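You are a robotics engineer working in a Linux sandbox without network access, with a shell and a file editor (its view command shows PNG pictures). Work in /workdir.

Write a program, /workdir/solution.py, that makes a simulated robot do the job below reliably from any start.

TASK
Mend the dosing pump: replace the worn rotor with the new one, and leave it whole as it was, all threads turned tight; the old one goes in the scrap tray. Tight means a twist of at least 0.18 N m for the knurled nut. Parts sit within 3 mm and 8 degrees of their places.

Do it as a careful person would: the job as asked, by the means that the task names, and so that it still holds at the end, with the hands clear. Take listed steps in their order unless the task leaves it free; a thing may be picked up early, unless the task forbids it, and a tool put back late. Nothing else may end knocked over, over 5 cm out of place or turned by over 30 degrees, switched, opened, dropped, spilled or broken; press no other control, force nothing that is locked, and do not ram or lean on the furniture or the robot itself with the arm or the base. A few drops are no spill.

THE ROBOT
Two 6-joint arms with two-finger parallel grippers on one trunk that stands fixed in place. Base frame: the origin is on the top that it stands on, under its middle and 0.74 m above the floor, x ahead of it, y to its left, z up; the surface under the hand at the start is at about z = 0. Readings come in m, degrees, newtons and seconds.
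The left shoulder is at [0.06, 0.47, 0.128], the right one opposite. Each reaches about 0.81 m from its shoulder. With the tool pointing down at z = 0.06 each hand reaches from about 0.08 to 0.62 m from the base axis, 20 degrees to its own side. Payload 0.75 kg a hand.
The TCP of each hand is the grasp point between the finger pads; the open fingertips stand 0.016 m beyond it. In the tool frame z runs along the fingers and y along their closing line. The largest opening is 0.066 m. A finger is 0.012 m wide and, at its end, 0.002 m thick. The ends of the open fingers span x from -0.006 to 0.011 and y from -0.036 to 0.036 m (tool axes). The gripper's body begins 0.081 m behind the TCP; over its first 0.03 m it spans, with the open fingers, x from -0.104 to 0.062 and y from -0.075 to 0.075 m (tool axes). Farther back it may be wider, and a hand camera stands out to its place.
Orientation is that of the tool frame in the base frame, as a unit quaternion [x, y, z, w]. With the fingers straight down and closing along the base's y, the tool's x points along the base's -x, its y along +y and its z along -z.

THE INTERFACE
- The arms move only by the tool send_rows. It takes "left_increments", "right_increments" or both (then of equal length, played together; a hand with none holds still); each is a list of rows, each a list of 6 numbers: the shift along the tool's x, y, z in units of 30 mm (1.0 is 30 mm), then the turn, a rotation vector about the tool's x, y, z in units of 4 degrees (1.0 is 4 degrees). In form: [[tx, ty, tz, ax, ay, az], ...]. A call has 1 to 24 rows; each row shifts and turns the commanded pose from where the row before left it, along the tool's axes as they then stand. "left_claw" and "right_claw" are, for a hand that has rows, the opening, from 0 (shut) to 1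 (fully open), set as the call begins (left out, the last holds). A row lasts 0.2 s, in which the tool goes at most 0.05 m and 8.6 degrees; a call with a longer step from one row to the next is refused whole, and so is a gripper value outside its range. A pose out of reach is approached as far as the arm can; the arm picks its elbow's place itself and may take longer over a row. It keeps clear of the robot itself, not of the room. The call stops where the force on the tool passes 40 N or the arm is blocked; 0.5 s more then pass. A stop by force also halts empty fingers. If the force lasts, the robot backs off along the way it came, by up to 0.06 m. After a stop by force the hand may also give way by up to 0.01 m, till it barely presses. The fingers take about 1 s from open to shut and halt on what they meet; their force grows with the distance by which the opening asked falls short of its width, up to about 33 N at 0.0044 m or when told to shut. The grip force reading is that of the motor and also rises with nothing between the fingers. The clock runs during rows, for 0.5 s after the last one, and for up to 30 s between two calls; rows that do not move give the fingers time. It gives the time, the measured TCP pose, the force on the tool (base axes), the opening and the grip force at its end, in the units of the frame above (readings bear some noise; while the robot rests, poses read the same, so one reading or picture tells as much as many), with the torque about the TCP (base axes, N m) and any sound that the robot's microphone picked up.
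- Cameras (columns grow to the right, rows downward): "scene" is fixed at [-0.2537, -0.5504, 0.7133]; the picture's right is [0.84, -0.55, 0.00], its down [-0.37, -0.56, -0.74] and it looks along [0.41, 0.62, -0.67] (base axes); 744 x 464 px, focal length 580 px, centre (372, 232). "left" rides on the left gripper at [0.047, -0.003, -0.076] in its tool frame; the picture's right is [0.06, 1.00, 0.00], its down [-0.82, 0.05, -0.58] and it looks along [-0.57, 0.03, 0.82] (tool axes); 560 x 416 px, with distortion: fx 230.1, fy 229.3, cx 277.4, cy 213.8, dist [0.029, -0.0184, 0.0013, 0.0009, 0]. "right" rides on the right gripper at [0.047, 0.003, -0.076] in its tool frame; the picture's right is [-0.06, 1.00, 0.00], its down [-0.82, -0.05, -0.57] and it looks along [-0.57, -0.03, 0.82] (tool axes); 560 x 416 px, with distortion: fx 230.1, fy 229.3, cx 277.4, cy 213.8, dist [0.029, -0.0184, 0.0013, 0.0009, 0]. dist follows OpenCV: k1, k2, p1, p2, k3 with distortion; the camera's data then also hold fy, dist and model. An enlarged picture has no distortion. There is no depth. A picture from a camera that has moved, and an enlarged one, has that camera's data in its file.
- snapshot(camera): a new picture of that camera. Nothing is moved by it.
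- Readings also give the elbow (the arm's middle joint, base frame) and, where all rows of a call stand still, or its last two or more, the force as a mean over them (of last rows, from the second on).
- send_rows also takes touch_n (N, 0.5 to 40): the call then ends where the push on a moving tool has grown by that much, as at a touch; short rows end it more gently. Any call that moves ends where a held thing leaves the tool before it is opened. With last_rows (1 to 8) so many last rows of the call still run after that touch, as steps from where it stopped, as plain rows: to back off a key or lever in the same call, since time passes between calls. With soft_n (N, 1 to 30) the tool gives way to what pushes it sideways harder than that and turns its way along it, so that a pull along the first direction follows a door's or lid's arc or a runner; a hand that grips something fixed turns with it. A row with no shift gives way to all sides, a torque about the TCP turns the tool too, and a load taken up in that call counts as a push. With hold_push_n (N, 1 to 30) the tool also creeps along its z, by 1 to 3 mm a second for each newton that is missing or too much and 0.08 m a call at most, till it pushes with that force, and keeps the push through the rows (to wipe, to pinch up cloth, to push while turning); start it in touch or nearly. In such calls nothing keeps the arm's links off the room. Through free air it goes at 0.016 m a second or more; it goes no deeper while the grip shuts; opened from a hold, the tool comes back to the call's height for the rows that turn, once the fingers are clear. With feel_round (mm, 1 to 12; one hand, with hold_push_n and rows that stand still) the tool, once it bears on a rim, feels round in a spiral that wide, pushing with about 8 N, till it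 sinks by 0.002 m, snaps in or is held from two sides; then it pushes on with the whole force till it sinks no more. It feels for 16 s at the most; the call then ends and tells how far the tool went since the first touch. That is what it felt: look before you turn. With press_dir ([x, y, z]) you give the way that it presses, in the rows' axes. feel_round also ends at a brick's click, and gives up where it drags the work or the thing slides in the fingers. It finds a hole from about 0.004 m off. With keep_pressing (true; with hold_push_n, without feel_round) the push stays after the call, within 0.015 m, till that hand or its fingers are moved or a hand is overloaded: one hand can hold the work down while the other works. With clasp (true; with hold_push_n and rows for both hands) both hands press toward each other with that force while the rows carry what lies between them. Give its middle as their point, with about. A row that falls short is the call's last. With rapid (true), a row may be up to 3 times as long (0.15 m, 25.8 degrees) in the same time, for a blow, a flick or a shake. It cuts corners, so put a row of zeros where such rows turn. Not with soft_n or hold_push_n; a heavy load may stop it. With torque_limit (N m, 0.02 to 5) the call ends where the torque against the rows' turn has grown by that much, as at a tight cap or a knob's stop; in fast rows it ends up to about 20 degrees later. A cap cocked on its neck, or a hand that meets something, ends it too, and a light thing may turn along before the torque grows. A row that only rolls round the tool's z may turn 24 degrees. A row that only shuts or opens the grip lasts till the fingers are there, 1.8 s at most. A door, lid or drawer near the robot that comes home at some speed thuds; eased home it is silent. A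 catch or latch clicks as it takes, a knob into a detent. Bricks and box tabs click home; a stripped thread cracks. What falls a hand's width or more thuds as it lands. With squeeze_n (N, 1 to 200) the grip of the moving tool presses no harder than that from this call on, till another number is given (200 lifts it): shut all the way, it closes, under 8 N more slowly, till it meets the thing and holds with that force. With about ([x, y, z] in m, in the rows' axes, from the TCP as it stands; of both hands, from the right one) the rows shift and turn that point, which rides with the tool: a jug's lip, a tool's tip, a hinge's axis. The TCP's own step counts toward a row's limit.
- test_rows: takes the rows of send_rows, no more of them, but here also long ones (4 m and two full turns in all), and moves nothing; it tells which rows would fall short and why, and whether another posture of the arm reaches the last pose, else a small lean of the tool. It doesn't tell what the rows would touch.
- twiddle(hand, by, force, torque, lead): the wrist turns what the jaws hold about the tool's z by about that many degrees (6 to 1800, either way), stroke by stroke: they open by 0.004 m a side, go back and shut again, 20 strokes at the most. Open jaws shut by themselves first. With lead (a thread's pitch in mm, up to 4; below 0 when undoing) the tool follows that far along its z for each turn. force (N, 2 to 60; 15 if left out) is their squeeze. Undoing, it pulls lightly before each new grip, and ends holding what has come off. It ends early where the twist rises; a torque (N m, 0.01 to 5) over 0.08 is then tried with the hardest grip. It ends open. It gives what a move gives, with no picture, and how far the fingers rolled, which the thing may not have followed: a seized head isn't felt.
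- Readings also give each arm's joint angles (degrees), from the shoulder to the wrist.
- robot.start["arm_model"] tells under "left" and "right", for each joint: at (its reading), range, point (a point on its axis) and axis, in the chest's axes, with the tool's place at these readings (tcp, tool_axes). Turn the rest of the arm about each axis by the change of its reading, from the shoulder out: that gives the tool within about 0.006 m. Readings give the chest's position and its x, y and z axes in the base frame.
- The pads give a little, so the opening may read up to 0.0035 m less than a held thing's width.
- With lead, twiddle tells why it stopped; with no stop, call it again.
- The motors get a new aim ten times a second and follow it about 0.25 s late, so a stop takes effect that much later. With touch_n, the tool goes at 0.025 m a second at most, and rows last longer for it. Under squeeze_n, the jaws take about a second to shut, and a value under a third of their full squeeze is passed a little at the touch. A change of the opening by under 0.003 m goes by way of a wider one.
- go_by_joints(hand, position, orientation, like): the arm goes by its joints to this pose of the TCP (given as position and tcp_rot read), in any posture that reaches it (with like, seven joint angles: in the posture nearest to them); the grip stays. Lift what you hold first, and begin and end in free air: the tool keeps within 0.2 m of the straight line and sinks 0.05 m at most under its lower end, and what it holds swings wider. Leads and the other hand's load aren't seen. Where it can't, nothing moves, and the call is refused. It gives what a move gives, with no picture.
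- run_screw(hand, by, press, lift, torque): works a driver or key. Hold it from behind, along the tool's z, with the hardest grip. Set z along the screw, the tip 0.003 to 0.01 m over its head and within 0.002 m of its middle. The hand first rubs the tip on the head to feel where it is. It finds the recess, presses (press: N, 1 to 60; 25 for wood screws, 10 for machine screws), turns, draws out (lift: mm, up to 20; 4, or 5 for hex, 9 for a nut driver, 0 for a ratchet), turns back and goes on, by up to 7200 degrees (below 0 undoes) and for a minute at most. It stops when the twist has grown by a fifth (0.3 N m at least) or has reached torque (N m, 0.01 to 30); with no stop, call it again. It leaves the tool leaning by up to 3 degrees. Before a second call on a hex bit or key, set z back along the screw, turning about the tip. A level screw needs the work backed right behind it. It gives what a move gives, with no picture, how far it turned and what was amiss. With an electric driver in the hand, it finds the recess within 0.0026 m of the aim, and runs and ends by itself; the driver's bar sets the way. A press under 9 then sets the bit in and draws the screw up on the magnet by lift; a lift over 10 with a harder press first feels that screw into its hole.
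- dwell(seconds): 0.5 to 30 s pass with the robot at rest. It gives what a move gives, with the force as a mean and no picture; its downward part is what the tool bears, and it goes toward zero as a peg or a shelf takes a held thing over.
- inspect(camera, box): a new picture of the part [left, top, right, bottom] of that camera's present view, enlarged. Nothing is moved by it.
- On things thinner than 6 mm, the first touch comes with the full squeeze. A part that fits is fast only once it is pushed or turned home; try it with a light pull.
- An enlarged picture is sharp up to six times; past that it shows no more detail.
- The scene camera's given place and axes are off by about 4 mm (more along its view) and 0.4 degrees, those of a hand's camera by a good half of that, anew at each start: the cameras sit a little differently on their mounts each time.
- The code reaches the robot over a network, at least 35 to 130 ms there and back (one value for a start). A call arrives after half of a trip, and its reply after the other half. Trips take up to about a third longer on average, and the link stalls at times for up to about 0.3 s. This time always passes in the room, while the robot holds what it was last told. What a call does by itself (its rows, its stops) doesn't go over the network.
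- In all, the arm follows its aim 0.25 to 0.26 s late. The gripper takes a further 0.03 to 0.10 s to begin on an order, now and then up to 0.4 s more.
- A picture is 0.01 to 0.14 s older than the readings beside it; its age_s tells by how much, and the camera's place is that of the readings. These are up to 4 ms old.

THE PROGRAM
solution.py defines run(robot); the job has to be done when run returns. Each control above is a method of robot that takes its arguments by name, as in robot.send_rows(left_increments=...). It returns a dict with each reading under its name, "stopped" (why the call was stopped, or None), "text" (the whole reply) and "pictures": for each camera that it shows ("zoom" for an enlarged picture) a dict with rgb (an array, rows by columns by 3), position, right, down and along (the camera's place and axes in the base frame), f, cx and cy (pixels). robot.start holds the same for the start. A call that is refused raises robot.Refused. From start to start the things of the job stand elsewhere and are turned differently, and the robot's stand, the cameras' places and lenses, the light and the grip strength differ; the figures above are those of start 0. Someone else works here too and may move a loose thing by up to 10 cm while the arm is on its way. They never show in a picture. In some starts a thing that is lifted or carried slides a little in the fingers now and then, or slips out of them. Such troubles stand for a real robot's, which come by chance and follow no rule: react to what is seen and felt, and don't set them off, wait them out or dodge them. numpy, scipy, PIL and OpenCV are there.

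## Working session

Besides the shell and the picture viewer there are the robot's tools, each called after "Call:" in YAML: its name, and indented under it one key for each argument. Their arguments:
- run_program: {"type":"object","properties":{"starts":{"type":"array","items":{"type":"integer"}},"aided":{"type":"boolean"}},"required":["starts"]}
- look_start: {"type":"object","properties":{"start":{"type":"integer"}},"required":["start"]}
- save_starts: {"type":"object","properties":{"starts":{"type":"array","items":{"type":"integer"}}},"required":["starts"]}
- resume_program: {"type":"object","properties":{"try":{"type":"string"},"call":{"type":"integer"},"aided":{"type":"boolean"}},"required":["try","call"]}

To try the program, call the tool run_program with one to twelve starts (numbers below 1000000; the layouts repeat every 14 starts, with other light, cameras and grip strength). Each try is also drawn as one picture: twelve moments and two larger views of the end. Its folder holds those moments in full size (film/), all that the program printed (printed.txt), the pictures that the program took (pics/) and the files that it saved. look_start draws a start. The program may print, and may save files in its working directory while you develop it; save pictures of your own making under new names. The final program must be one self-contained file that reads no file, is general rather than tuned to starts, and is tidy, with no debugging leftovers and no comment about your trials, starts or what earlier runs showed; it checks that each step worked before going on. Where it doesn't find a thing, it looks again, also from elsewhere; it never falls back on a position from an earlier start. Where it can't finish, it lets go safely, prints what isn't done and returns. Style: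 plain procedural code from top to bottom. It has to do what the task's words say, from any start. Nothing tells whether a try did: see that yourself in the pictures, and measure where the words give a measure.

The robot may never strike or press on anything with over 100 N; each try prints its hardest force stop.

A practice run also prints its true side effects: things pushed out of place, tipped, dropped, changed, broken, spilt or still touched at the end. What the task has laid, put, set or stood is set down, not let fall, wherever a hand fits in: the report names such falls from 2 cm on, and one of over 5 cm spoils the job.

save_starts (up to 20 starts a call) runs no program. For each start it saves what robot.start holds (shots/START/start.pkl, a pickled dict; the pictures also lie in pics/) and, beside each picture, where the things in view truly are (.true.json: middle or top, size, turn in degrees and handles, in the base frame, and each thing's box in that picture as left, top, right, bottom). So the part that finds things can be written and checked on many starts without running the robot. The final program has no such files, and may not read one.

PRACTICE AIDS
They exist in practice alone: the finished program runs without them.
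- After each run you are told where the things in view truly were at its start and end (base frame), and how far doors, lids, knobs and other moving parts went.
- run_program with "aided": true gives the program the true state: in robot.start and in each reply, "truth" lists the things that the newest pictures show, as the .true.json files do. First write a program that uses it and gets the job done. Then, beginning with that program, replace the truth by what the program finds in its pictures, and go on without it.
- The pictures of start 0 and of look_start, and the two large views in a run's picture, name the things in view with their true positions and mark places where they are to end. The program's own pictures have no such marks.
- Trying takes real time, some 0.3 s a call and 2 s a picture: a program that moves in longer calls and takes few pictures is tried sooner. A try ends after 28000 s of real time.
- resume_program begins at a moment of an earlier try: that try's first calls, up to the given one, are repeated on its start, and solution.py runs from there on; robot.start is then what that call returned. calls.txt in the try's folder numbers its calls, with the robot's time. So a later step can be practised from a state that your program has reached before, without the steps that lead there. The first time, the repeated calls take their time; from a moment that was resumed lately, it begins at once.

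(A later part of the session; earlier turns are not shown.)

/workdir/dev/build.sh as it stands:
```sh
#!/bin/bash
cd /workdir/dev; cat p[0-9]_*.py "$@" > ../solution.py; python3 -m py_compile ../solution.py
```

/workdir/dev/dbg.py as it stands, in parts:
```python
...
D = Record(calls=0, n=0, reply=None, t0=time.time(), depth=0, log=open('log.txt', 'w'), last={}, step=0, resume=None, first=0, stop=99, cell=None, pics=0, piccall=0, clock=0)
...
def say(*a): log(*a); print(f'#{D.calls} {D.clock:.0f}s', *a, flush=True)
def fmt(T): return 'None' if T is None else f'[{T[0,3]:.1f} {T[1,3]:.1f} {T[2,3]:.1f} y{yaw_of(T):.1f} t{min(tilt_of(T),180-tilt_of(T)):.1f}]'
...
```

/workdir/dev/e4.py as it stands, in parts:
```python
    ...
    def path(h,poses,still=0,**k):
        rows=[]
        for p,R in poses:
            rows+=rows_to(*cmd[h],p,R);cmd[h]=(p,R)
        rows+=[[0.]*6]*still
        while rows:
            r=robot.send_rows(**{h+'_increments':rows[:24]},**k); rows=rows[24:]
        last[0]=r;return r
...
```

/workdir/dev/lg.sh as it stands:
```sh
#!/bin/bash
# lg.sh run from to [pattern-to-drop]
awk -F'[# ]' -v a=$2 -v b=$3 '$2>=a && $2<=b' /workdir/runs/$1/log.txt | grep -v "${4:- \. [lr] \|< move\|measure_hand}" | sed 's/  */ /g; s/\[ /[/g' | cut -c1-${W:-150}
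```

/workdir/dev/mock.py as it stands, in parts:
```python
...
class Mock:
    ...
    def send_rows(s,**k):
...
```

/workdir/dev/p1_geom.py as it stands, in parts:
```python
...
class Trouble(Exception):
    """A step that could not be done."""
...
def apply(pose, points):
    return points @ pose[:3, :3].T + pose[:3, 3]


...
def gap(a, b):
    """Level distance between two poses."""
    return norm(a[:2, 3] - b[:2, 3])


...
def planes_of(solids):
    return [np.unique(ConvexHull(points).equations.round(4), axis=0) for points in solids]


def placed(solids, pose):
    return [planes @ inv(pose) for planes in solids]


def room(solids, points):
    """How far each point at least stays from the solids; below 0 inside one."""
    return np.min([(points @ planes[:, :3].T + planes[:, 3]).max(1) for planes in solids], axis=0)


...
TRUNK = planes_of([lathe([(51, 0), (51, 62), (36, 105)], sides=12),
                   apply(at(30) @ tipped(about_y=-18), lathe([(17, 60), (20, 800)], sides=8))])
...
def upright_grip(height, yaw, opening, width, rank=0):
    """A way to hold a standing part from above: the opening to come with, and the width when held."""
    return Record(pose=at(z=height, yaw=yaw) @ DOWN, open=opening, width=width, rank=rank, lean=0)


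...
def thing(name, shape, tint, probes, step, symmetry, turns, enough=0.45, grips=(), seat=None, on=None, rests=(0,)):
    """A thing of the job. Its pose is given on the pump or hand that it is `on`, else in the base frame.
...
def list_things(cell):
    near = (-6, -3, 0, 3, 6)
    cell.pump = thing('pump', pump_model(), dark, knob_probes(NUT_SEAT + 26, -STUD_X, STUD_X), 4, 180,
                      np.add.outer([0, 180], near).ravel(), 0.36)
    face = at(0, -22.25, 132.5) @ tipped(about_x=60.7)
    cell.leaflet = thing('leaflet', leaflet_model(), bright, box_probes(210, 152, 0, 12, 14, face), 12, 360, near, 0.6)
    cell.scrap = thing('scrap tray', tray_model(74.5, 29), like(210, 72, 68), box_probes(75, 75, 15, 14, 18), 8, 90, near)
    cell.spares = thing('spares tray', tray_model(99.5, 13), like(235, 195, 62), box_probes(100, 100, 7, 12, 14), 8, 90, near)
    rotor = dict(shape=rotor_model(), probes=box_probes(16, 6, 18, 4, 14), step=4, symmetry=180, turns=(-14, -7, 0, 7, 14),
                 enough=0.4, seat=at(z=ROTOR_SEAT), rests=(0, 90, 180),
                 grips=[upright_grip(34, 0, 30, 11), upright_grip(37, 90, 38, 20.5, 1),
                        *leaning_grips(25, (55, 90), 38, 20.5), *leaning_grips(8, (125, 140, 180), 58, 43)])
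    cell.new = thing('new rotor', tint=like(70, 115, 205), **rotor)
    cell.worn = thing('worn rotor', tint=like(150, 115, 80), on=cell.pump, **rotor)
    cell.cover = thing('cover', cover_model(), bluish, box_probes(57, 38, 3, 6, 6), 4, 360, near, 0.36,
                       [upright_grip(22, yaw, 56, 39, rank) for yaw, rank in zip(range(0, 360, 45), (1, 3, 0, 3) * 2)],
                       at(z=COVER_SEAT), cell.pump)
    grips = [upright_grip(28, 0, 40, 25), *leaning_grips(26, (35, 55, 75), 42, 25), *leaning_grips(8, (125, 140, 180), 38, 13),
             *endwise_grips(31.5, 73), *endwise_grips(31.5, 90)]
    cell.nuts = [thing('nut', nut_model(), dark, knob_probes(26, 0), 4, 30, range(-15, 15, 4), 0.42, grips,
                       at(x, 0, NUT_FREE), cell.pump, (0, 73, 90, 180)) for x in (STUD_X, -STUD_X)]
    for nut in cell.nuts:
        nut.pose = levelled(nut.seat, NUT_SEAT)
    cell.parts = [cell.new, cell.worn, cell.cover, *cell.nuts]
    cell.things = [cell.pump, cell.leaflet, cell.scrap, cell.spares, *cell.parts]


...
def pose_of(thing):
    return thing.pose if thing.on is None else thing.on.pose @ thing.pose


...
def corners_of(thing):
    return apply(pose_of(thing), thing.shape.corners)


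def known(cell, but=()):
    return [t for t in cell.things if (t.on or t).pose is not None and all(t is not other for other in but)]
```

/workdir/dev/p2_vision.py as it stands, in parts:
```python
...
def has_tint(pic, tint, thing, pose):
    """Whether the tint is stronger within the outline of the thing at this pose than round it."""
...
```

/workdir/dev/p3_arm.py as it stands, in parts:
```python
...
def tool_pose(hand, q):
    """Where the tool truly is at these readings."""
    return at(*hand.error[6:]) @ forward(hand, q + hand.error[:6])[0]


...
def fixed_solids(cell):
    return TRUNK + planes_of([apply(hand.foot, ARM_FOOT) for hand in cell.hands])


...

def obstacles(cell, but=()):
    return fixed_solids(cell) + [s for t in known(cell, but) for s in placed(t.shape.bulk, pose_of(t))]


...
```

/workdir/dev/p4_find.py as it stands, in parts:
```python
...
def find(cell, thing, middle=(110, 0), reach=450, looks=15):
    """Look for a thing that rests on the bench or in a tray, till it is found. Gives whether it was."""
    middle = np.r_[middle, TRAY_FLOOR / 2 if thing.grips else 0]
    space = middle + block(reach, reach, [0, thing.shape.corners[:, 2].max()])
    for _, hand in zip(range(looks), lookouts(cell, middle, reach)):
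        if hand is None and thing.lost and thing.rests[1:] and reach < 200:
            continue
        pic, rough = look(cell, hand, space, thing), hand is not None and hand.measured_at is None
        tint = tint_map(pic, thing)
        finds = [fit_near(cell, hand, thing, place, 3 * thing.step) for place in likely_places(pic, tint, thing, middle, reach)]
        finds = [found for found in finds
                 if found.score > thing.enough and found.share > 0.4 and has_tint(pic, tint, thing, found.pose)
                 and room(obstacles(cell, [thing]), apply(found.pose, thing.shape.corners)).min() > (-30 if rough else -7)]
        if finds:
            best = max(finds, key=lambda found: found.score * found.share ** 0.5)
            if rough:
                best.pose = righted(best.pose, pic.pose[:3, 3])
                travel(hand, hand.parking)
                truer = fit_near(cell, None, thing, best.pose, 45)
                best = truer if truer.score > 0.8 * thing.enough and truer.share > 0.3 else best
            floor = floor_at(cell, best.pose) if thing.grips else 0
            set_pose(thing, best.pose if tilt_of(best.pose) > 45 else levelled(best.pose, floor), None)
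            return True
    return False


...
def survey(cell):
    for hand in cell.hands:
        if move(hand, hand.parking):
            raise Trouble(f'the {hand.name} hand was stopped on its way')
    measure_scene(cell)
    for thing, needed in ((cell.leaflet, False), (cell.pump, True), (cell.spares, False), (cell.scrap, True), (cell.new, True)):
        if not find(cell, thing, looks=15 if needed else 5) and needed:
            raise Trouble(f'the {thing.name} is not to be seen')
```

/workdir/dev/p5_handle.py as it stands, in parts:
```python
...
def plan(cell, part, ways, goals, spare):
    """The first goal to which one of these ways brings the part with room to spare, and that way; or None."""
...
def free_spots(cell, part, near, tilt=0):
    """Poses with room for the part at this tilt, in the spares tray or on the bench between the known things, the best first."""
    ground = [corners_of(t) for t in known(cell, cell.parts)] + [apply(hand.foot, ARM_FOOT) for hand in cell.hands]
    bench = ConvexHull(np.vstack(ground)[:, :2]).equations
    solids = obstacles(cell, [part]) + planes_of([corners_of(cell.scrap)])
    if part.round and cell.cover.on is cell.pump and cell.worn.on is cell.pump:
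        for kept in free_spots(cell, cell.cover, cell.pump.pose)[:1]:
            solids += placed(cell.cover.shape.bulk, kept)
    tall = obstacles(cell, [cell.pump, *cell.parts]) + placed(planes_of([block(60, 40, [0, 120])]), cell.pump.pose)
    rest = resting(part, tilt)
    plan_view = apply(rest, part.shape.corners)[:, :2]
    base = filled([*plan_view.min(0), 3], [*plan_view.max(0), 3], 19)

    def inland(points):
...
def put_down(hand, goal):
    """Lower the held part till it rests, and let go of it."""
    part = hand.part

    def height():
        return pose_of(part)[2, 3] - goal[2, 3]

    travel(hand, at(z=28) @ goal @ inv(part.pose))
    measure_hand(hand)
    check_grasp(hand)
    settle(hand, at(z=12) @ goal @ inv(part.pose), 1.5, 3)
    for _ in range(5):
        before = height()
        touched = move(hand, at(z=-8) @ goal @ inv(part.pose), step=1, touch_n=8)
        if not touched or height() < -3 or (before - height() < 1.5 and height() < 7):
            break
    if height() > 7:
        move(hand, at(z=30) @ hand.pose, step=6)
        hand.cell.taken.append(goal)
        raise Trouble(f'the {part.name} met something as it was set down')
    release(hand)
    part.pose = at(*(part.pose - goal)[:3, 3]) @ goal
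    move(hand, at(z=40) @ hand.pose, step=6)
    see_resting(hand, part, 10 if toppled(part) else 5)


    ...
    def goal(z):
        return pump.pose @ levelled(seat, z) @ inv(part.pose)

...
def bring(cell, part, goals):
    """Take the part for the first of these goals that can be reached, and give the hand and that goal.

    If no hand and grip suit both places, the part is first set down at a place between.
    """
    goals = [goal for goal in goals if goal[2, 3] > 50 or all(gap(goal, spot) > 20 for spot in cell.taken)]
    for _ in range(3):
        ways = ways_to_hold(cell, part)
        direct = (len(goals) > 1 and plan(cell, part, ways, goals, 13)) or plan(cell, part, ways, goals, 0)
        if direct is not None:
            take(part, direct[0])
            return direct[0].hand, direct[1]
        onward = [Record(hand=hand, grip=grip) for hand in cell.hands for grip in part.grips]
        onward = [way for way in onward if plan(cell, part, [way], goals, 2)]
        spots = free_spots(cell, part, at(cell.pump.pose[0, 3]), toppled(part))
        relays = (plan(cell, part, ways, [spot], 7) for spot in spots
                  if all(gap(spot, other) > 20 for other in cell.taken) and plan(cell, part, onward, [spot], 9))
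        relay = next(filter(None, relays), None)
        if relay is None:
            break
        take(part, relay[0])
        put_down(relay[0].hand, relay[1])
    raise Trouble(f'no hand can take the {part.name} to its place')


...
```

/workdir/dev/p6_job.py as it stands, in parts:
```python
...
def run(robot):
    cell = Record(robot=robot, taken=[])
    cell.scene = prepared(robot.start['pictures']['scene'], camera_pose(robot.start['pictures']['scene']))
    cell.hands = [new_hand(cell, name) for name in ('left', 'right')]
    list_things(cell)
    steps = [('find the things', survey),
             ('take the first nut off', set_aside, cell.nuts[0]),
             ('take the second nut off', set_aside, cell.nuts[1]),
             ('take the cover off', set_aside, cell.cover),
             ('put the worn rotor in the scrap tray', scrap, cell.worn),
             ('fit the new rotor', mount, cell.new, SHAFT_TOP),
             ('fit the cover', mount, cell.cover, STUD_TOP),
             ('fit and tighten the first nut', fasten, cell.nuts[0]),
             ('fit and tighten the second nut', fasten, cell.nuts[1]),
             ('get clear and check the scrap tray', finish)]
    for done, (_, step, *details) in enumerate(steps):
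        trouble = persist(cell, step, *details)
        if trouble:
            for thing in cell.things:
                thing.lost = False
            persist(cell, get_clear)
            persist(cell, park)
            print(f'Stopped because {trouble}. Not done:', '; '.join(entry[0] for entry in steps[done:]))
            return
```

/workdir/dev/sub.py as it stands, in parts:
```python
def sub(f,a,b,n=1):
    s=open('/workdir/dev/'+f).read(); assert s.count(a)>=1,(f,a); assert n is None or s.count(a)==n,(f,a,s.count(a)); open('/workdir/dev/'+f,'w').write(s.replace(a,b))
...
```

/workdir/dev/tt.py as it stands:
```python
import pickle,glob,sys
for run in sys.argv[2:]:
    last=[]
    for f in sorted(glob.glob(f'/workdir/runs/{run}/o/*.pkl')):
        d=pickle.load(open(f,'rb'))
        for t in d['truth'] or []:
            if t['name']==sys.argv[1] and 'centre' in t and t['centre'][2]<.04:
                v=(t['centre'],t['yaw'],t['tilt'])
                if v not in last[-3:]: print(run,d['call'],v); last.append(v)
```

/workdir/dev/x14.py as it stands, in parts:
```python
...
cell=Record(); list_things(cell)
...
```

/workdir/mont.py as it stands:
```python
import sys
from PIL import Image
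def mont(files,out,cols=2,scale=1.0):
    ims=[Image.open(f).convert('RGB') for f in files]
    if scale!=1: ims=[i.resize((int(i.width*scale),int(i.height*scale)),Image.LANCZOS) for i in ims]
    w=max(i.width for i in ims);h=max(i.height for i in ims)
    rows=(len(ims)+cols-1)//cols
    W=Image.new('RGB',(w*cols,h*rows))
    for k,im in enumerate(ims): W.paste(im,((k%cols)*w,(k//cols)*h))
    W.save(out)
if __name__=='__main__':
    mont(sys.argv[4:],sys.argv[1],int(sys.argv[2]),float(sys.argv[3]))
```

```bash
cd /workdir; python3 dev/tt.py 'knurled nut' 033_start146; W=190 dev/lg.sh 033_start146 452 520 'XXX' | grep -v "< move\|measure_hand\|see pump" | cut -c1-190 | head -120
```

```text
033_start146 100 ([0.245, -0.174, 0.016], -151.0, 0)
033_start146 177 ([0.247, -0.083, 0.016], -144.0, 0)
033_start146 339 ([0.254, -0.243, 0.016], -173.0, 180)
033_start146 491 ([0.243, -0.078, 0.038], 31.0, 89)
033_start146 499 ([0.237, -0.077, 0.011], 83.0, 73)
033_start146 536 ([0.248, -0.182, 0.016], -115.0, 0)
#452 1096s . r 5 {'squeeze_n': 200, 'right_claw': 0.61} pos [110.1 -160. 146.2] q [80.3 -7.1 0. 114. 0.8 71.6 -113.3] F [2. 6.3 1.8] Mz -0.02 o 40.4 
#452 1096s > travel right [247.3 -82.5 83.7 y57.7 t0.0]
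#453 1099s . r 1 pos [110. -161. 153.] q [80.3 -7.7 0. 113.3 0.8 72.8 -113.3] F [1.1 1.1 -7.3] Mz 0.01 o 40.4 
#454 1105s . r 24 pos [237.2 -83. 146. ] q [64.9 14. 0. 87.3 1. 78.4 -0.8] F [-5.4 -9.8 -2.1] Mz 0.03 o 40.4 
#455 1106s . r 1 pos [243.4 -77.7 146.9] q [64.5 15.2 0. 85.4 1. 78.8 4.5] F [-6. -10.9 -3.6] Mz 0.02 o 40.4 
#456 1108s . r 6 pos [243.8 -77.3 81.9] q [64.4 18.5 0. 93.4 1.1 67.2 4.6] F [0.4 1.1 4.3] Mz 0.03 o 40.4 
#458 1108s see nut 0.09/1.00 [250.0 -95.8 0.8 y42.2 t0.0] moved [-10. -9.2 0.1] [0. 0. -16.5] off[-4. 147.2 0.6] 5 TRUE TILT 180
#458 1108s TROUBLE the nut is not where it was @ fasten mount bring take see_resting
#459 1108s TRUTH [('dosing pump', [0.118, -0.119, 0.05], -91.0, 0), ('new rotor', [0.118, -0.119, 0.082], -92.0, 0), ('pump cover', [0.117, -0.118, 0.094], -91.0, 0), ('knurled nut', [0.117,
#459 1108s > get_clear
#460 1112s . r 5 {'squeeze_n': 200, 'right_claw': 0.7} pos [243.3 -77.5 81.2] q [64.4 18.6 0. 93.5 1.2 67.1 4.5] F [-1.1 -1.8 -0.3] Mz 0.02 o 46.2 
#461 1115s . r 14 pos [242.1 -78. 157.7] q [64.5 14.8 0. 83.9 1.2 80.9 4.7] F [1.1 3. -6.7] Mz -0.01 o 46.2 
#461 1115s > find_again nut
#461 1115s > find nut [247.3 -82.5] 140
#461 1115s > calibrate right
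#461 1115s > travel right [247.3 -54.5 200.0 y-0.0 t0.0]
#462 1118s . r 11 pos [243. -49.6 197.1] q [66. 19.7 0. 69.1 1. 90.8 63.5] F [-5.7 -12.2 -5. ] Mz 0.02 o 46.2 
#464 1118s see nut 0.28/1.00 [247.5 -223.7 2.8 y23.3 t0.1] moved [-0.6 -0.3 0.8] [-0.1 -0. 9.5] off[-6.6 19.4 2.6] -14 TRUE TILT 180
#464 1118s see nut 0.39/1.00 [255.9 -258.7 8.6 y-128.2 t76.9] moved [-0.1 -15.2 49.9] [-16.1 -171.1 -46.2] off[-1.3 -0.7 -3.8] 15 TRUE TILT 180
#464 1118s see nut 0.32/1.00 [255.7 -257.7 14.8 y-84.5 t88.8] moved [-0.1 -0.2 51.1] [-14.2 -179. -1.8] off[-1.9 0.6 -0.9] -1 TRUE TILT 180
#464 1118s see nut 0.69/1.00 [251.6 -239.6 33.0 y112.6 t0.1] moved [-0.1 16.8 0.5] [0.1 0.1 80.1] off[-2.4 3.4 1.3] -14 TRUE TILT 180
#465 1118s see nut 0.18/0.49 [311.3 -97.0 1.9 y43.2 t0.0] moved [-2.3 -3.9 -0.1] [-0. -0. 4.] off[57.3 146. 1.6] 6 TRUE TILT 180
#465 1118s see nut 0.76/0.30 [292.6 -72.4 8.5 y119.2 t71.4] moved [-1.7 3.2 -10.8] [2.8 50.7 25.2] off[53.5 170.9 -2.5] -8 TRUE TILT 180
#465 1118s see nut 0.00/0.00 [300.9 -80.1 15.0 y38.2 t90.0] moved [0. 0. -0.] [0. -0. -0.] off[56.7 150.5 -1. ] 1 TRUE TILT 180
#465 1118s see nut 0.13/0.41 [308.5 -92.8 33.5 y-141.8 t0.0] moved [-1.9 -1.1 0. ] [0. -0. 0.] off[54.5 150.2 1.7] 1 TRUE TILT 180
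#465 1118s < has_tint True
#465 1118s < find True [251.6 -239.6 33.0 y112.7 t0.1]
#465 1118s > mount nut 100
#465 1118s > bring nut ([252.0 -163.8 13.0 y-1.7 t90.0] [251.1 -195.3 13.0 y178.3 t90.0] [252.0 -203.8 13.0 y-1.7 t90.0] [251.1 -235.3 13.0 y178.3 t90.0])
#465 1118s > take nut None
#465 1118s > calibrate right
#466 1160s . r 5 {'squeeze_n': 200, 'right_claw': 0.58} pos [243. -48.3 196. ] q [66.2 20. 0. 68.9 0.9 90.8 63.6] F [3.1 8.6 2.3] Mz -0.01 o 38.3 
#466 1160s > travel right [241.3 -238.3 87.0 y172.7 t40.1]
#467 1167s . r 24 pos [236.6 -175.1 155.1] q [75. -2.6 0. 112. -29.7 72.5 -31.6] F [3.2 11.5 0. ] Mz -0.19 o 38.3 
#468 1170s . r 11 pos [234.9 -235. 135.5] q [78.4 -13.8 0. 132.1 -43.6 64.2 -76.3] F [1.1 9.5 -0.5] Mz -0.28 o 38.3 
#469 1171s . r 5 pos [235.3 -236.4 83.7] q [78.3 -7. 0. 137.2 -48.3 56.5 -66.9] F [-1.3 0.9 4.3] Mz -0.27 o 38.3 
#471 1171s see nut 0.77/1.00 [252.6 -243.8 31.9 y-98.4 t0.3] moved [-4.1 1.6 1.1] [-0.2 -0. 0.1] off[-1.3 -0.8 0.2] 15 TRUE TILT 180
#472 1176s . r 6 pos [236.7 -241.3 49.7] q [78.1 -1.8 0. 140.5 -53.5 51.6 -58.5] F [-1.1 -1.5 4. ] Mz -0.17 o 38.3 
#472 1176s < settle miss [0.4 0.1 1.2 0. 0.3 -0.1]
#473 1176s see nut 0.63/1.00 [252.7 -243.4 32.0 y-98.1 t0.5] moved [0.4 -0. -0.1] [-0.2 -0. -0.1] off[-1.2 -0.5 0.3] 15 TRUE TILT 180
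#474 1178s . r 4 pos [237.4 -238.8 31.1] q [78.4 2.2 0. 141.2 -57.3 49.2 -53.9] F [-2.5 1.4 16.3] Mz -0.25 o 38.6 
#475 1180s . r 1 pos [237.4 -238.8 31. ] q [78.5 2.1 0. 141.4 -57.8 49. -53.5] F [-0.8 2.4 18.9] Mz 0.05 o 38.2 
#476 1180s . r 1 pos [237.5 -238.8 31. ] q [78.3 2. 0. 141.5 -57.6 48.8 -53.5] F [0.9 -0.6 22.5] Mz 0.43 o 38.1 
#477 1181s . r 1 pos [237.4 -239.1 30.9] q [78.2 2. 0. 141.4 -57.4 48.8 -53.6] F [5.3 3.4 21.6] Mz 0.52 o 37.8 
#478 1182s . r 1 pos [237.3 -239.5 30.7] q [78.1 2. 0. 141.3 -56.9 48.8 -53.7] F [7.3 2.6 23.7] Mz 0.60 o 37.2 
#478 1182s < settle miss [2.7 -1.8 -0.8 0.3 0.2 -0.2]
#479 1182s see nut 0.68/1.00 [252.7 -243.6 31.3 y-98.7 t0.5] moved [-0.1 0.1 0.7] [-0. -0. 0.4] off[-1.1 -0.6 -0.4] 14 TRUE TILT 180
#480 1185s . r 1 pos [236.8 -239.6 30.6] q [78.1 2. 0. 141.2 -56.6 48.9 -53.7] F [4. 0.9 35.3] Mz 0.24 o 37.6 
#481 1186s . r 1 pos [236.9 -239.5 31.2] q [78.2 2. 0. 141.2 -56.7 49.1 -54. ] F [-0.3 -4.5 2.8] Mz 0.13 o 38.3 ['stopped in row 1 (right hand): the force on the tool passed its limit at 40 
#481 1186s STOP right ['stopped in row 1 (right hand): the force on the tool passed its limit at 40 N (the readings are from after the']
#481 1186s < settle miss [3.1 -1.8 -2.1 0.1 0.2 -0.4]
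#482 1188s . r 5 {'squeeze_n': 200, 'right_claw': 0.0} pos [236.8 -239.2 31.1] q [78.2 1.9 0. 141.2 -56.6 48.9 -54.1] F [-1.3 0.7 1.6] Mz -0.09 o 12.6 
#483 1191s . r 9 pos [236.8 -239. 59.2] q [78.1 -3.3 0. 139.5 -52. 52.7 -61.1] F [0.9 -0.1 -8.1] Mz 0.27 o 12.6 
#484 1192s . r 5 {'squeeze_n': 200, 'right_claw': 0.0} pos [236.6 -238.6 59. ] q [78.1 -3.3 0. 139.5 -52. 52.6 -60.7] F [0.5 -1. 0.6] Mz 0.15 o 12.6 
#485 1192s see nut 0.68/0.57 [252.8 -241.5 59.5 y-99.7 t1.1] moved [2.2 0.1 -0.5] [0.1 0.5 0.8] off[-1.2 -0.2 0.7] 14 TRUE TILT 179
#485 1192s < check_grasp grasp [-2.5 -0.1 1.8 0.1 -0.2 0.8]
#485 1192s < bring (right [234.1 -65.7 13.0 y144.8 t90.0])
#485 1192s > put_down right [234.1 -65.7 13.0 y144.8 t90.0]
#485 1192s > travel right [233.2 -64.0 50.6 y-61.2 t49.8]
#486 1204s . r 8 pos [236.7 -238.6 147.3] q [78. -15.2 0. 131.1 -43.2 66.2 -78.4] F [0.7 1.8 -7.9] Mz 0.21 o 12.6 
#487 1210s . r 24 pos [231.4 -136.3 141.7] q [81.2 17.5 0. 93.9 -36.4 93.7 45.4] F [-0.8 -11.4 -1.7] Mz 0.28 o 12.6 
#488 1214s . r 18 pos [229.9 -60. 141.2] q [79.7 44.4 0. 51. -33.4 121.5 129. ] F [-3. -19.1 -1.9] Mz 0.13 o 12.6 
#489 1216s . r 8 pos [229.4 -59.8 41.9] q [79.8 50.1 0. 59.5 -29.8 109.3 137.9] F [0.4 2.8 3.9] Mz -0.09 o 12.6 
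#491 1216s see nut 0.65/0.57 [235.2 -63.7 36.5 y-69.9 t89.7] moved [0. -0. 0.1] [-0.1 -0.1 0.9] off[-0.4 0.4 -1.5] -11 TRUE TILT 89
#491 1216s < check_grasp grasp [-2.6 -0.1 1.9 -0. -0.1 0.7]
#492 1218s . r 2 pos [227.9 -64.1 23.1] q [79.8 51.4 0. 61.2 -29.3 107.5 139.1] F [1.5 2.2 4.3] Mz -0.05 o 12.6 
#493 1219s . r 1 pos [227.6 -62.7 23.9] q [79.8 51.4 0. 60.8 -29.1 107.5 138.9] F [0.7 -1.1 -6.3] Mz 0.15 o 12.6 
#494 1220s . r 1 pos [227.6 -62.1 29.2] q [79.8 50.8 0. 60.8 -29.2 107.9 138.8] F [3.6 20.2 -6.7] Mz 0.10 o 12.6 
#494 1220s < settle miss [1.1 -0.6 0.7 0.3 -0.3 -0.2]
#495 1222s . r 19 {'touch_n': 8} pos [227.3 -64.4 24.9] q [79.8 51.2 0. 61.3 -29.2 107.7 139.3] F [0.3 -3.2 -0.7] Mz 0.07 o 12.6 ["stopped in row 6 (right hand): the force on the tool change
#496 1224s . r 15 {'touch_n': 8} pos [226.8 -65.7 23.6] q [79.8 51.2 0. 61.6 -29.2 107.6 139.3] F [1.5 11.6 -1.2] Mz -0.10 o 12.6 ["stopped in row 2 (right hand): the force on the tool chang
#497 1225s . r 5 {'squeeze_n': 200, 'right_claw': 0.52} pos [226.7 -66.6 23.5] q [79.8 51.2 0. 61.8 -29.2 107.7 139.4] F [0.9 3.7 -0.4] Mz 0.05 o 34.1 
#498 1227s . r 7 pos [226.1 -68.1 60.9] q [79.9 48.2 0. 60.3 -30.1 112.4 136.6] F [1. 2.4 -7.8] Mz 0.10 o 34.1 
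#499 1227s see nut 0.17/1.00 [235.6 -67.7 18.8 y118.6 t89.8] moved [-3.4 -0.5 -0.3] [-0.1 -1.2 -14.9] off[6.3 -4.5 7.7] 6 TRUE TILT 73
#499 1227s TROUBLE the nut is not where it was @ fasten mount put_down see_resting
#500 1227s TRUTH [('dosing pump', [0.118, -0.119, 0.05], -91.0, 0), ('new rotor', [0.118, -0.119, 0.082], -92.0, 0), ('pump cover', [0.117, -0.118, 0.094], -91.0, 0), ('knurled nut', [0.117,
#500 1227s > get_clear
#501 1231s . r 5 {'squeeze_n': 200, 'right_claw': 0.61} pos [226.3 -68.3 63. ] q [79.9 48.1 0. 60.3 -30.4 112.7 136.4] F [1.1 6.9 -1.2] Mz 0.06 o 39.7 
#502 1235s . r 16 pos [223.8 -77.7 155.3] q [80.1 40.5 0. 56.4 -33.8 122.5 129.2] F [1. 2.3 -6. ] Mz 0.14 o 39.7 
#502 1235s > find_again nut
#502 1235s > find nut [232.7 -69.6] 140
#502 1235s > calibrate right
#502 1235s > travel right [232.7 -41.6 200.0 y-0.0 t0.0]
#503 1239s . r 16 pos [226.6 -38. 204.7] q [68.6 20. 0. 67.1 0.7 91.6 65.8] F [6.2 17.6 4.7] Mz -0.04 o 39.7 
#504 1240s . r 1 pos [228. -37.4 201.8] q [68.3 20.2 0. 67.4 1.2 91. 65.5] F [-0.2 1.4 5.1] Mz -0.02 o 39.7 
#506 1240s see nut 0.21/0.57 [159.0 -72.6 2.0 y-0.5 t0.0] moved [-0.7 -1.2 0. ] [-0. -0. 11.3] off[-78. 4.4 6.8] 7 TRUE TILT 73
#506 1240s see nut 0.26/0.48 [144.3 -82.4 8.9 y118.4 t73.8] moved [-12.9 -8.4 28.5] [8.9 95.1 35.9] off[-77.6 -6.4 2.3] 5 TRUE TILT 73
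#506 1240s see nut 0.66/0.39 [138.4 -89.7 15.0 y-93.2 t86.9] moved [-17. -0. 38.2] [2.3 98.9 -2.7] off[-82.9 -13.8 3.1] 4 TRUE TILT 73
#506 1240s see nut 0.32/0.33 [157.3 -74.5 33.5 y176.9 t0.0] moved [-2. 3.4 0. ] [0. 0. -9.7] off[-79.7 2.5 6.7] 4 TRUE TILT 73
#507 1240s see nut 0.23/0.60 [159.9 -71.9 2.0 y4.4 t0.0] moved [-0.2 -0.3 -0. ] [0. -0. -9.4] off[-77.1 5. 6.7] 11 TRUE TILT 73
#507 1240s see nut 0.25/0.49 [144.2 -90.6 8.7 y131.0 t72.2] moved [-19.6 -8.9 29.5] [10.8 65.4 38.2] off[-78. -15.9 2.5] -12 TRUE TILT 73
#507 1240s see nut 0.79/0.39 [138.0 -92.5 15.0 y-95.8 t86.9] moved [-26.1 -0. 31.2] [2.7 73.3 -1.9] off[-83.3 -16.5 3.2] 1 TRUE TILT 73
#507 1240s see nut 0.30/0.39 [158.1 -74.5 33.5 y52.3 t0.1] moved [-2.5 2.4 -0. ] [-0.1 -0.1 140.4] off[-79. 2.6 6.8] -1 TRUE TILT 73
#508 1240s see nut 0.00/0.00 [314.7 -176.9 2.0 y39.2 t0.0] moved [0. 0. 0.] [0. 0. -0.] off[77.7 -99.9 6.8] -14 TRUE TILT 73
#508 1240s see nut 0.76/0.41 [292.9 -174.8 7.4 y133.2 t69.3] moved [-15.8 -1.3 0.2] [4.4 49.7 33.9] off[70.6 -97.8 2. ] -10 TRUE TILT 73
#508 1240s see nut 0.42/0.35 [319.4 -185.3 14.9 y147.5 t89.5] moved [-1.5 -0.1 25.3] [0.4 -60.4 0.3] off[76.4 -122.9 3.8] 4 TRUE TILT 73
#508 1240s see nut 0.00/0.00 [314.7 -176.9 33.5 y-141.8 t0.0] moved [-0. 0. 0.] [0. -0. 0.] off[77.7 -99.9 6.8] -15 TRUE TILT 73
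#509 1240s see nut 0.19/1.00 [239.7 -84.1 2.1 y-3.0 t0.0] moved [2.3 -1.9 0.1] [0. 0. -4.] off[2.7 -7.1 6.8] 4 TRUE TILT 73
#509 1240s see nut 0.73/1.00 [229.8 -62.0 8.9 y61.9 t74.8] moved [-7.5 1.7 -4.2] [4.1 26.3 17.7] off[-0.1 1.5 2.1] 9 TRUE TILT 73
#509 1240s see nut 0.63/1.00 [228.6 -60.7 15.2 y83.2 t75.1] moved [-8.8 0.2 -5.8] [-9.5 30. 23.5] off[-1.3 2.8 8.3] 0 TRUE TILT 73
#509 1240s see nut 0.21/1.00 [243.9 -77.5 33.4 y-179.9 t0.1] moved [6.6 -4.7 0.1] [0. 0.1 -0.1] off[7. -0.5 6.7] 7 TRUE TILT 73
#509 1240s < has_tint False
#509 1240s < has_tint True
#509 1240s < find True [229.8 -62.0 8.9 y63.1 t74.8]
#509 1240s > mount nut 100
#509 1240s > bring nut ([249.8 -62.0 0.0 y-91.7 t0.0] [249.8 -92.0 0.0 y-91.7 t0.0] [249.8 -32.0 0.0 y-91.7 t0.0] [249.8 -122.0 0.0 y-91.7 t0.0])
#509 1240s > take nut None
#509 1240s > calibrate right
#510 1289s . r 5 {'squeeze_n': 200, 'right_claw': 0.64} pos [228.1 -37.6 197.6] q [68.1 20.6 0. 67.6 1.5 91. 65.5] F [3.9 11.4 1.3] Mz 0.04 o 41.7 
#510 1289s > travel right [242.2 -89.5 82.1 y120.4 t40.6]
#511 1295s . r 24 pos [240. -76.4 112.8] q [50.4 9.7 0. 108.4 43.1 55.2 -77. ] F [9.8 9.9 -2.1] Mz 0.21 o 41.7 
#512 1297s . r 7 pos [243.9 -88.2 87.1] q [49.2 7.4 0. 119.7 55.4 42.2 -115.4] F [8. 8.3 -4.1] Mz 0.27 o 41.7 
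#514 1297s see nut 0.71/1.00 [231.7 -64.8 6.3 y40.3 t73.0] moved [-0.4 -3.5 2.6] [-1.7 0.2 -7.9] off[1.7 -1.2 -0.1] -13 TRUE TILT 73
#515 1300s . r 7 pos [246. -89.5 47.7] q [49.6 12.2 0. 121.3 59.1 38. -121.5] F [1.3 0.3 5.4] Mz 0.28 o 41.7 
#516 1301s . r 1 pos [244.7 -91.7 49. ] q [49.6 11.6 0. 121.7 58.4 37.7 -121.1] F [8.4 7.8 -5. ] Mz 0.12 o 41.7 
#516 1301s < settle miss [0.1 0.2 -1.3 0.4 -0. -0.2]
#517 1301s see nut 0.81/1.00 [232.0 -64.9 6.5 y40.5 t73.2] moved [0.3 0. 0.3] [0.2 -0.2 -7.8] off[2. -1.3 0. ] -12 TRUE TILT 73
#518 1304s . r 4 pos [243.7 -93.8 22.4] q [49.7 15.2 0. 122.9 62.8 35.5 -126.6] F [0.1 -0.5 4.6] Mz 0.30 o 41.7 
#519 1304s . r 1 pos [244.4 -91.9 26.6] q [49.7 14.8 0. 122.8 63.3 35.6 -126.7] F [-0.7 1.3 -6.5] Mz -0.20 o 41.7 
#519 1304s < settle miss [-0.5 0.6 -0.7 0.3 0.1 0.1]
```

```bash
cd /workdir; ls runs/033_start146/o | grep -E "^0(471|473|479|485|508).*jpg"; python3 mont.py m.png 3 0.6 $(ls runs/033_start146/o/0473*.jpg runs/033_start146/o/0479*.jpg) $(ls runs/033_start146/o/0508*.jpg | sed -n 2p)
```

```text
0471_142.jpg
0473_143.jpg
0479_144.jpg
0485_145.jpg
0508_156.jpg
0508_157.jpg
0508_158.jpg
0508_159.jpg
```

View /workdir/m.png

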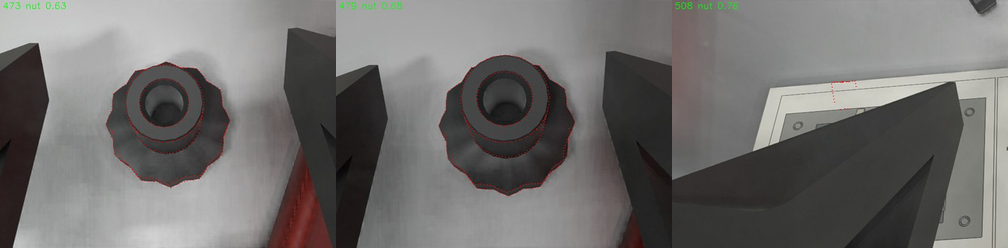

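```bash
cd /workdir/dev; export OMP_NUM_THREADS=1; python3 - <<'E'
from sub import *
sub('p1_geom.py','upright_grip(34, 0, 30, 11)','upright_grip(36, 0, 30, 11)')
sub('p3_arm.py','''def obstacles(cell, but=()):
    return fixed_solids(cell) + [s for t in known(cell, but) for s in placed(t.shape.bulk, pose_of(t))]
''','''def bulk_of(things):
    return [planes for t in things for planes in placed(t.shape.bulk, pose_of(t))]


def obstacles(cell, but=()):
    return fixed_solids(cell) + bulk_of(known(cell, but))
''')
sub('p4_find.py','''        finds = [found for found in finds
                 if found.score > thing.enough and found.share > 0.4 and has_tint(pic, tint, thing, found.pose)
                 and room(obstacles(cell, [thing]), apply(found.pose, thing.shape.corners)).min() > (-30 if rough else -7)]
''','''        others = TRUNK + bulk_of(known(cell, [thing]))
        finds = [found for found in finds if found.score > thing.enough and found.share > (0.55 if thing.grips else 0.4)
                 and has_tint(pic, tint, thing, found.pose)
                 and room(others, apply(found.pose, thing.shape.corners)).min() > (-30 if rough else -9)]
''')
sub('p4_find.py','''    for thing, needed in ((cell.leaflet, False), (cell.pump, True), (cell.spares, False), (cell.scrap, True), (cell.new, True)):
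        if not find(cell, thing, looks=15 if needed else 5) and needed:
            raise Trouble(f'the {thing.name} is not to be seen')''','''    for thing, needed in ((cell.leaflet, False), (cell.pump, True), (cell.spares, False), (cell.scrap, True), (cell.new, True)):
        if not find(cell, thing, looks=5 if thing is cell.leaflet else 15) and needed:
            raise Trouble(f'the {thing.name} is not to be seen')''')
sub('p5_handle.py','''planes_of([corners_of(cell.scrap)])
''','''planes_of([corners_of(cell.scrap)]) + cell.blocked
''')
sub('p5_handle.py','hand.cell.taken.append(goal)','hand.cell.blocked += placed(part.shape.bulk, goal)')
sub('p5_handle.py','''    goals = [goal for goal in goals if goal[2, 3] > 50 or all(gap(goal, spot) > 20 for spot in cell.taken)]
''','')
sub('p5_handle.py','''        relays = (plan(cell, part, ways, [spot], 7) for spot in spots
                  if all(gap(spot, other) > 20 for other in cell.taken) and plan(cell, part, onward, [spot], 9))
''','''        relays = (plan(cell, part, ways, [spot], 7) for spot in spots if plan(cell, part, onward, [spot], 9))
''')
sub('p6_job.py','taken=[]','blocked=[]')
sub('dbg.py','cell.taken','cell.blocked',2)
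E
grep -n "taken" p*.py dbg.py mock.py; ./build.sh dbg.py; grep -n "bulk" p*.py | cut -c1-170
```

```text
p1_geom.py:126:                  bulk=planes_of([*solids, *glass, *hiders]), corners=np.vstack([*solids, *glass, *loops, *hiders]))
p3_arm.py:205:def bulk_of(things):
p3_arm.py:206:    return [planes for t in things for planes in placed(t.shape.bulk, pose_of(t))]
p3_arm.py:210:    return fixed_solids(cell) + bulk_of(known(cell, but))
p4_find.py:164:        others = TRUNK + bulk_of(known(cell, [thing]))
p5_handle.py:66:            solids += placed(cell.cover.shape.bulk, kept)
p5_handle.py:180:        hand.cell.blocked += placed(part.shape.bulk, goal)
```

```bash
cd /workdir/dev; cat > xd.py <<'E'
DROPS = {(133, 1): (1, .7), (160, 123): (3, .8), (155, 2): (4, .6), (162, 21): (5, .3), (165, -5): (6, .3), (153, 1): (7, .3), (150, 32): (5, None),
         (163, -18): (5, .9), (134, 8): (2, None), (157, 36): (3, None), (153, 19): (4, None), (130, 16): (8, .9)}
_drive = drive
D.dropped = False
def drive(hand, path, **o):
    if not hasattr(D, 'scenario'):
        c = [t for t in hand.cell.robot.start['truth'] if t['name'] == 'dosing pump' and 'centre' in t]
        if not c: c = D.last.get('dosing pump')
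        if c: D.scenario = DROPS[min(DROPS, key=lambda k: norm(np.subtract(k, np.array(c[0]['centre'][:2]) * 1000)))]
    if hand.part is not None and not D.dropped and D.step == D.scenario[0]:
        f = D.scenario[1]
        if f is None or gap(tool_pose(hand, path[-1]), hand.pose) > 40:
            k = max(int(len(path) * (f or 0.9)), 1); D.dropped = True
            _drive(hand, path[:k], **o); say('DROP', hand.part.name, fmt(pose_of(hand.part)))
            for w in (hand.opening + 8, 0):
                r = hand.cell.robot.send_rows(**{hand.name + '_increments': [[0] * 6] * 4, hand.name + '_claw': w / 66})
            return _drive(hand, path[k:] or path[-1:], **o)
    return _drive(hand, path, **o)
E
./build.sh dbg.py xd.py
```

```text
(no output)
```

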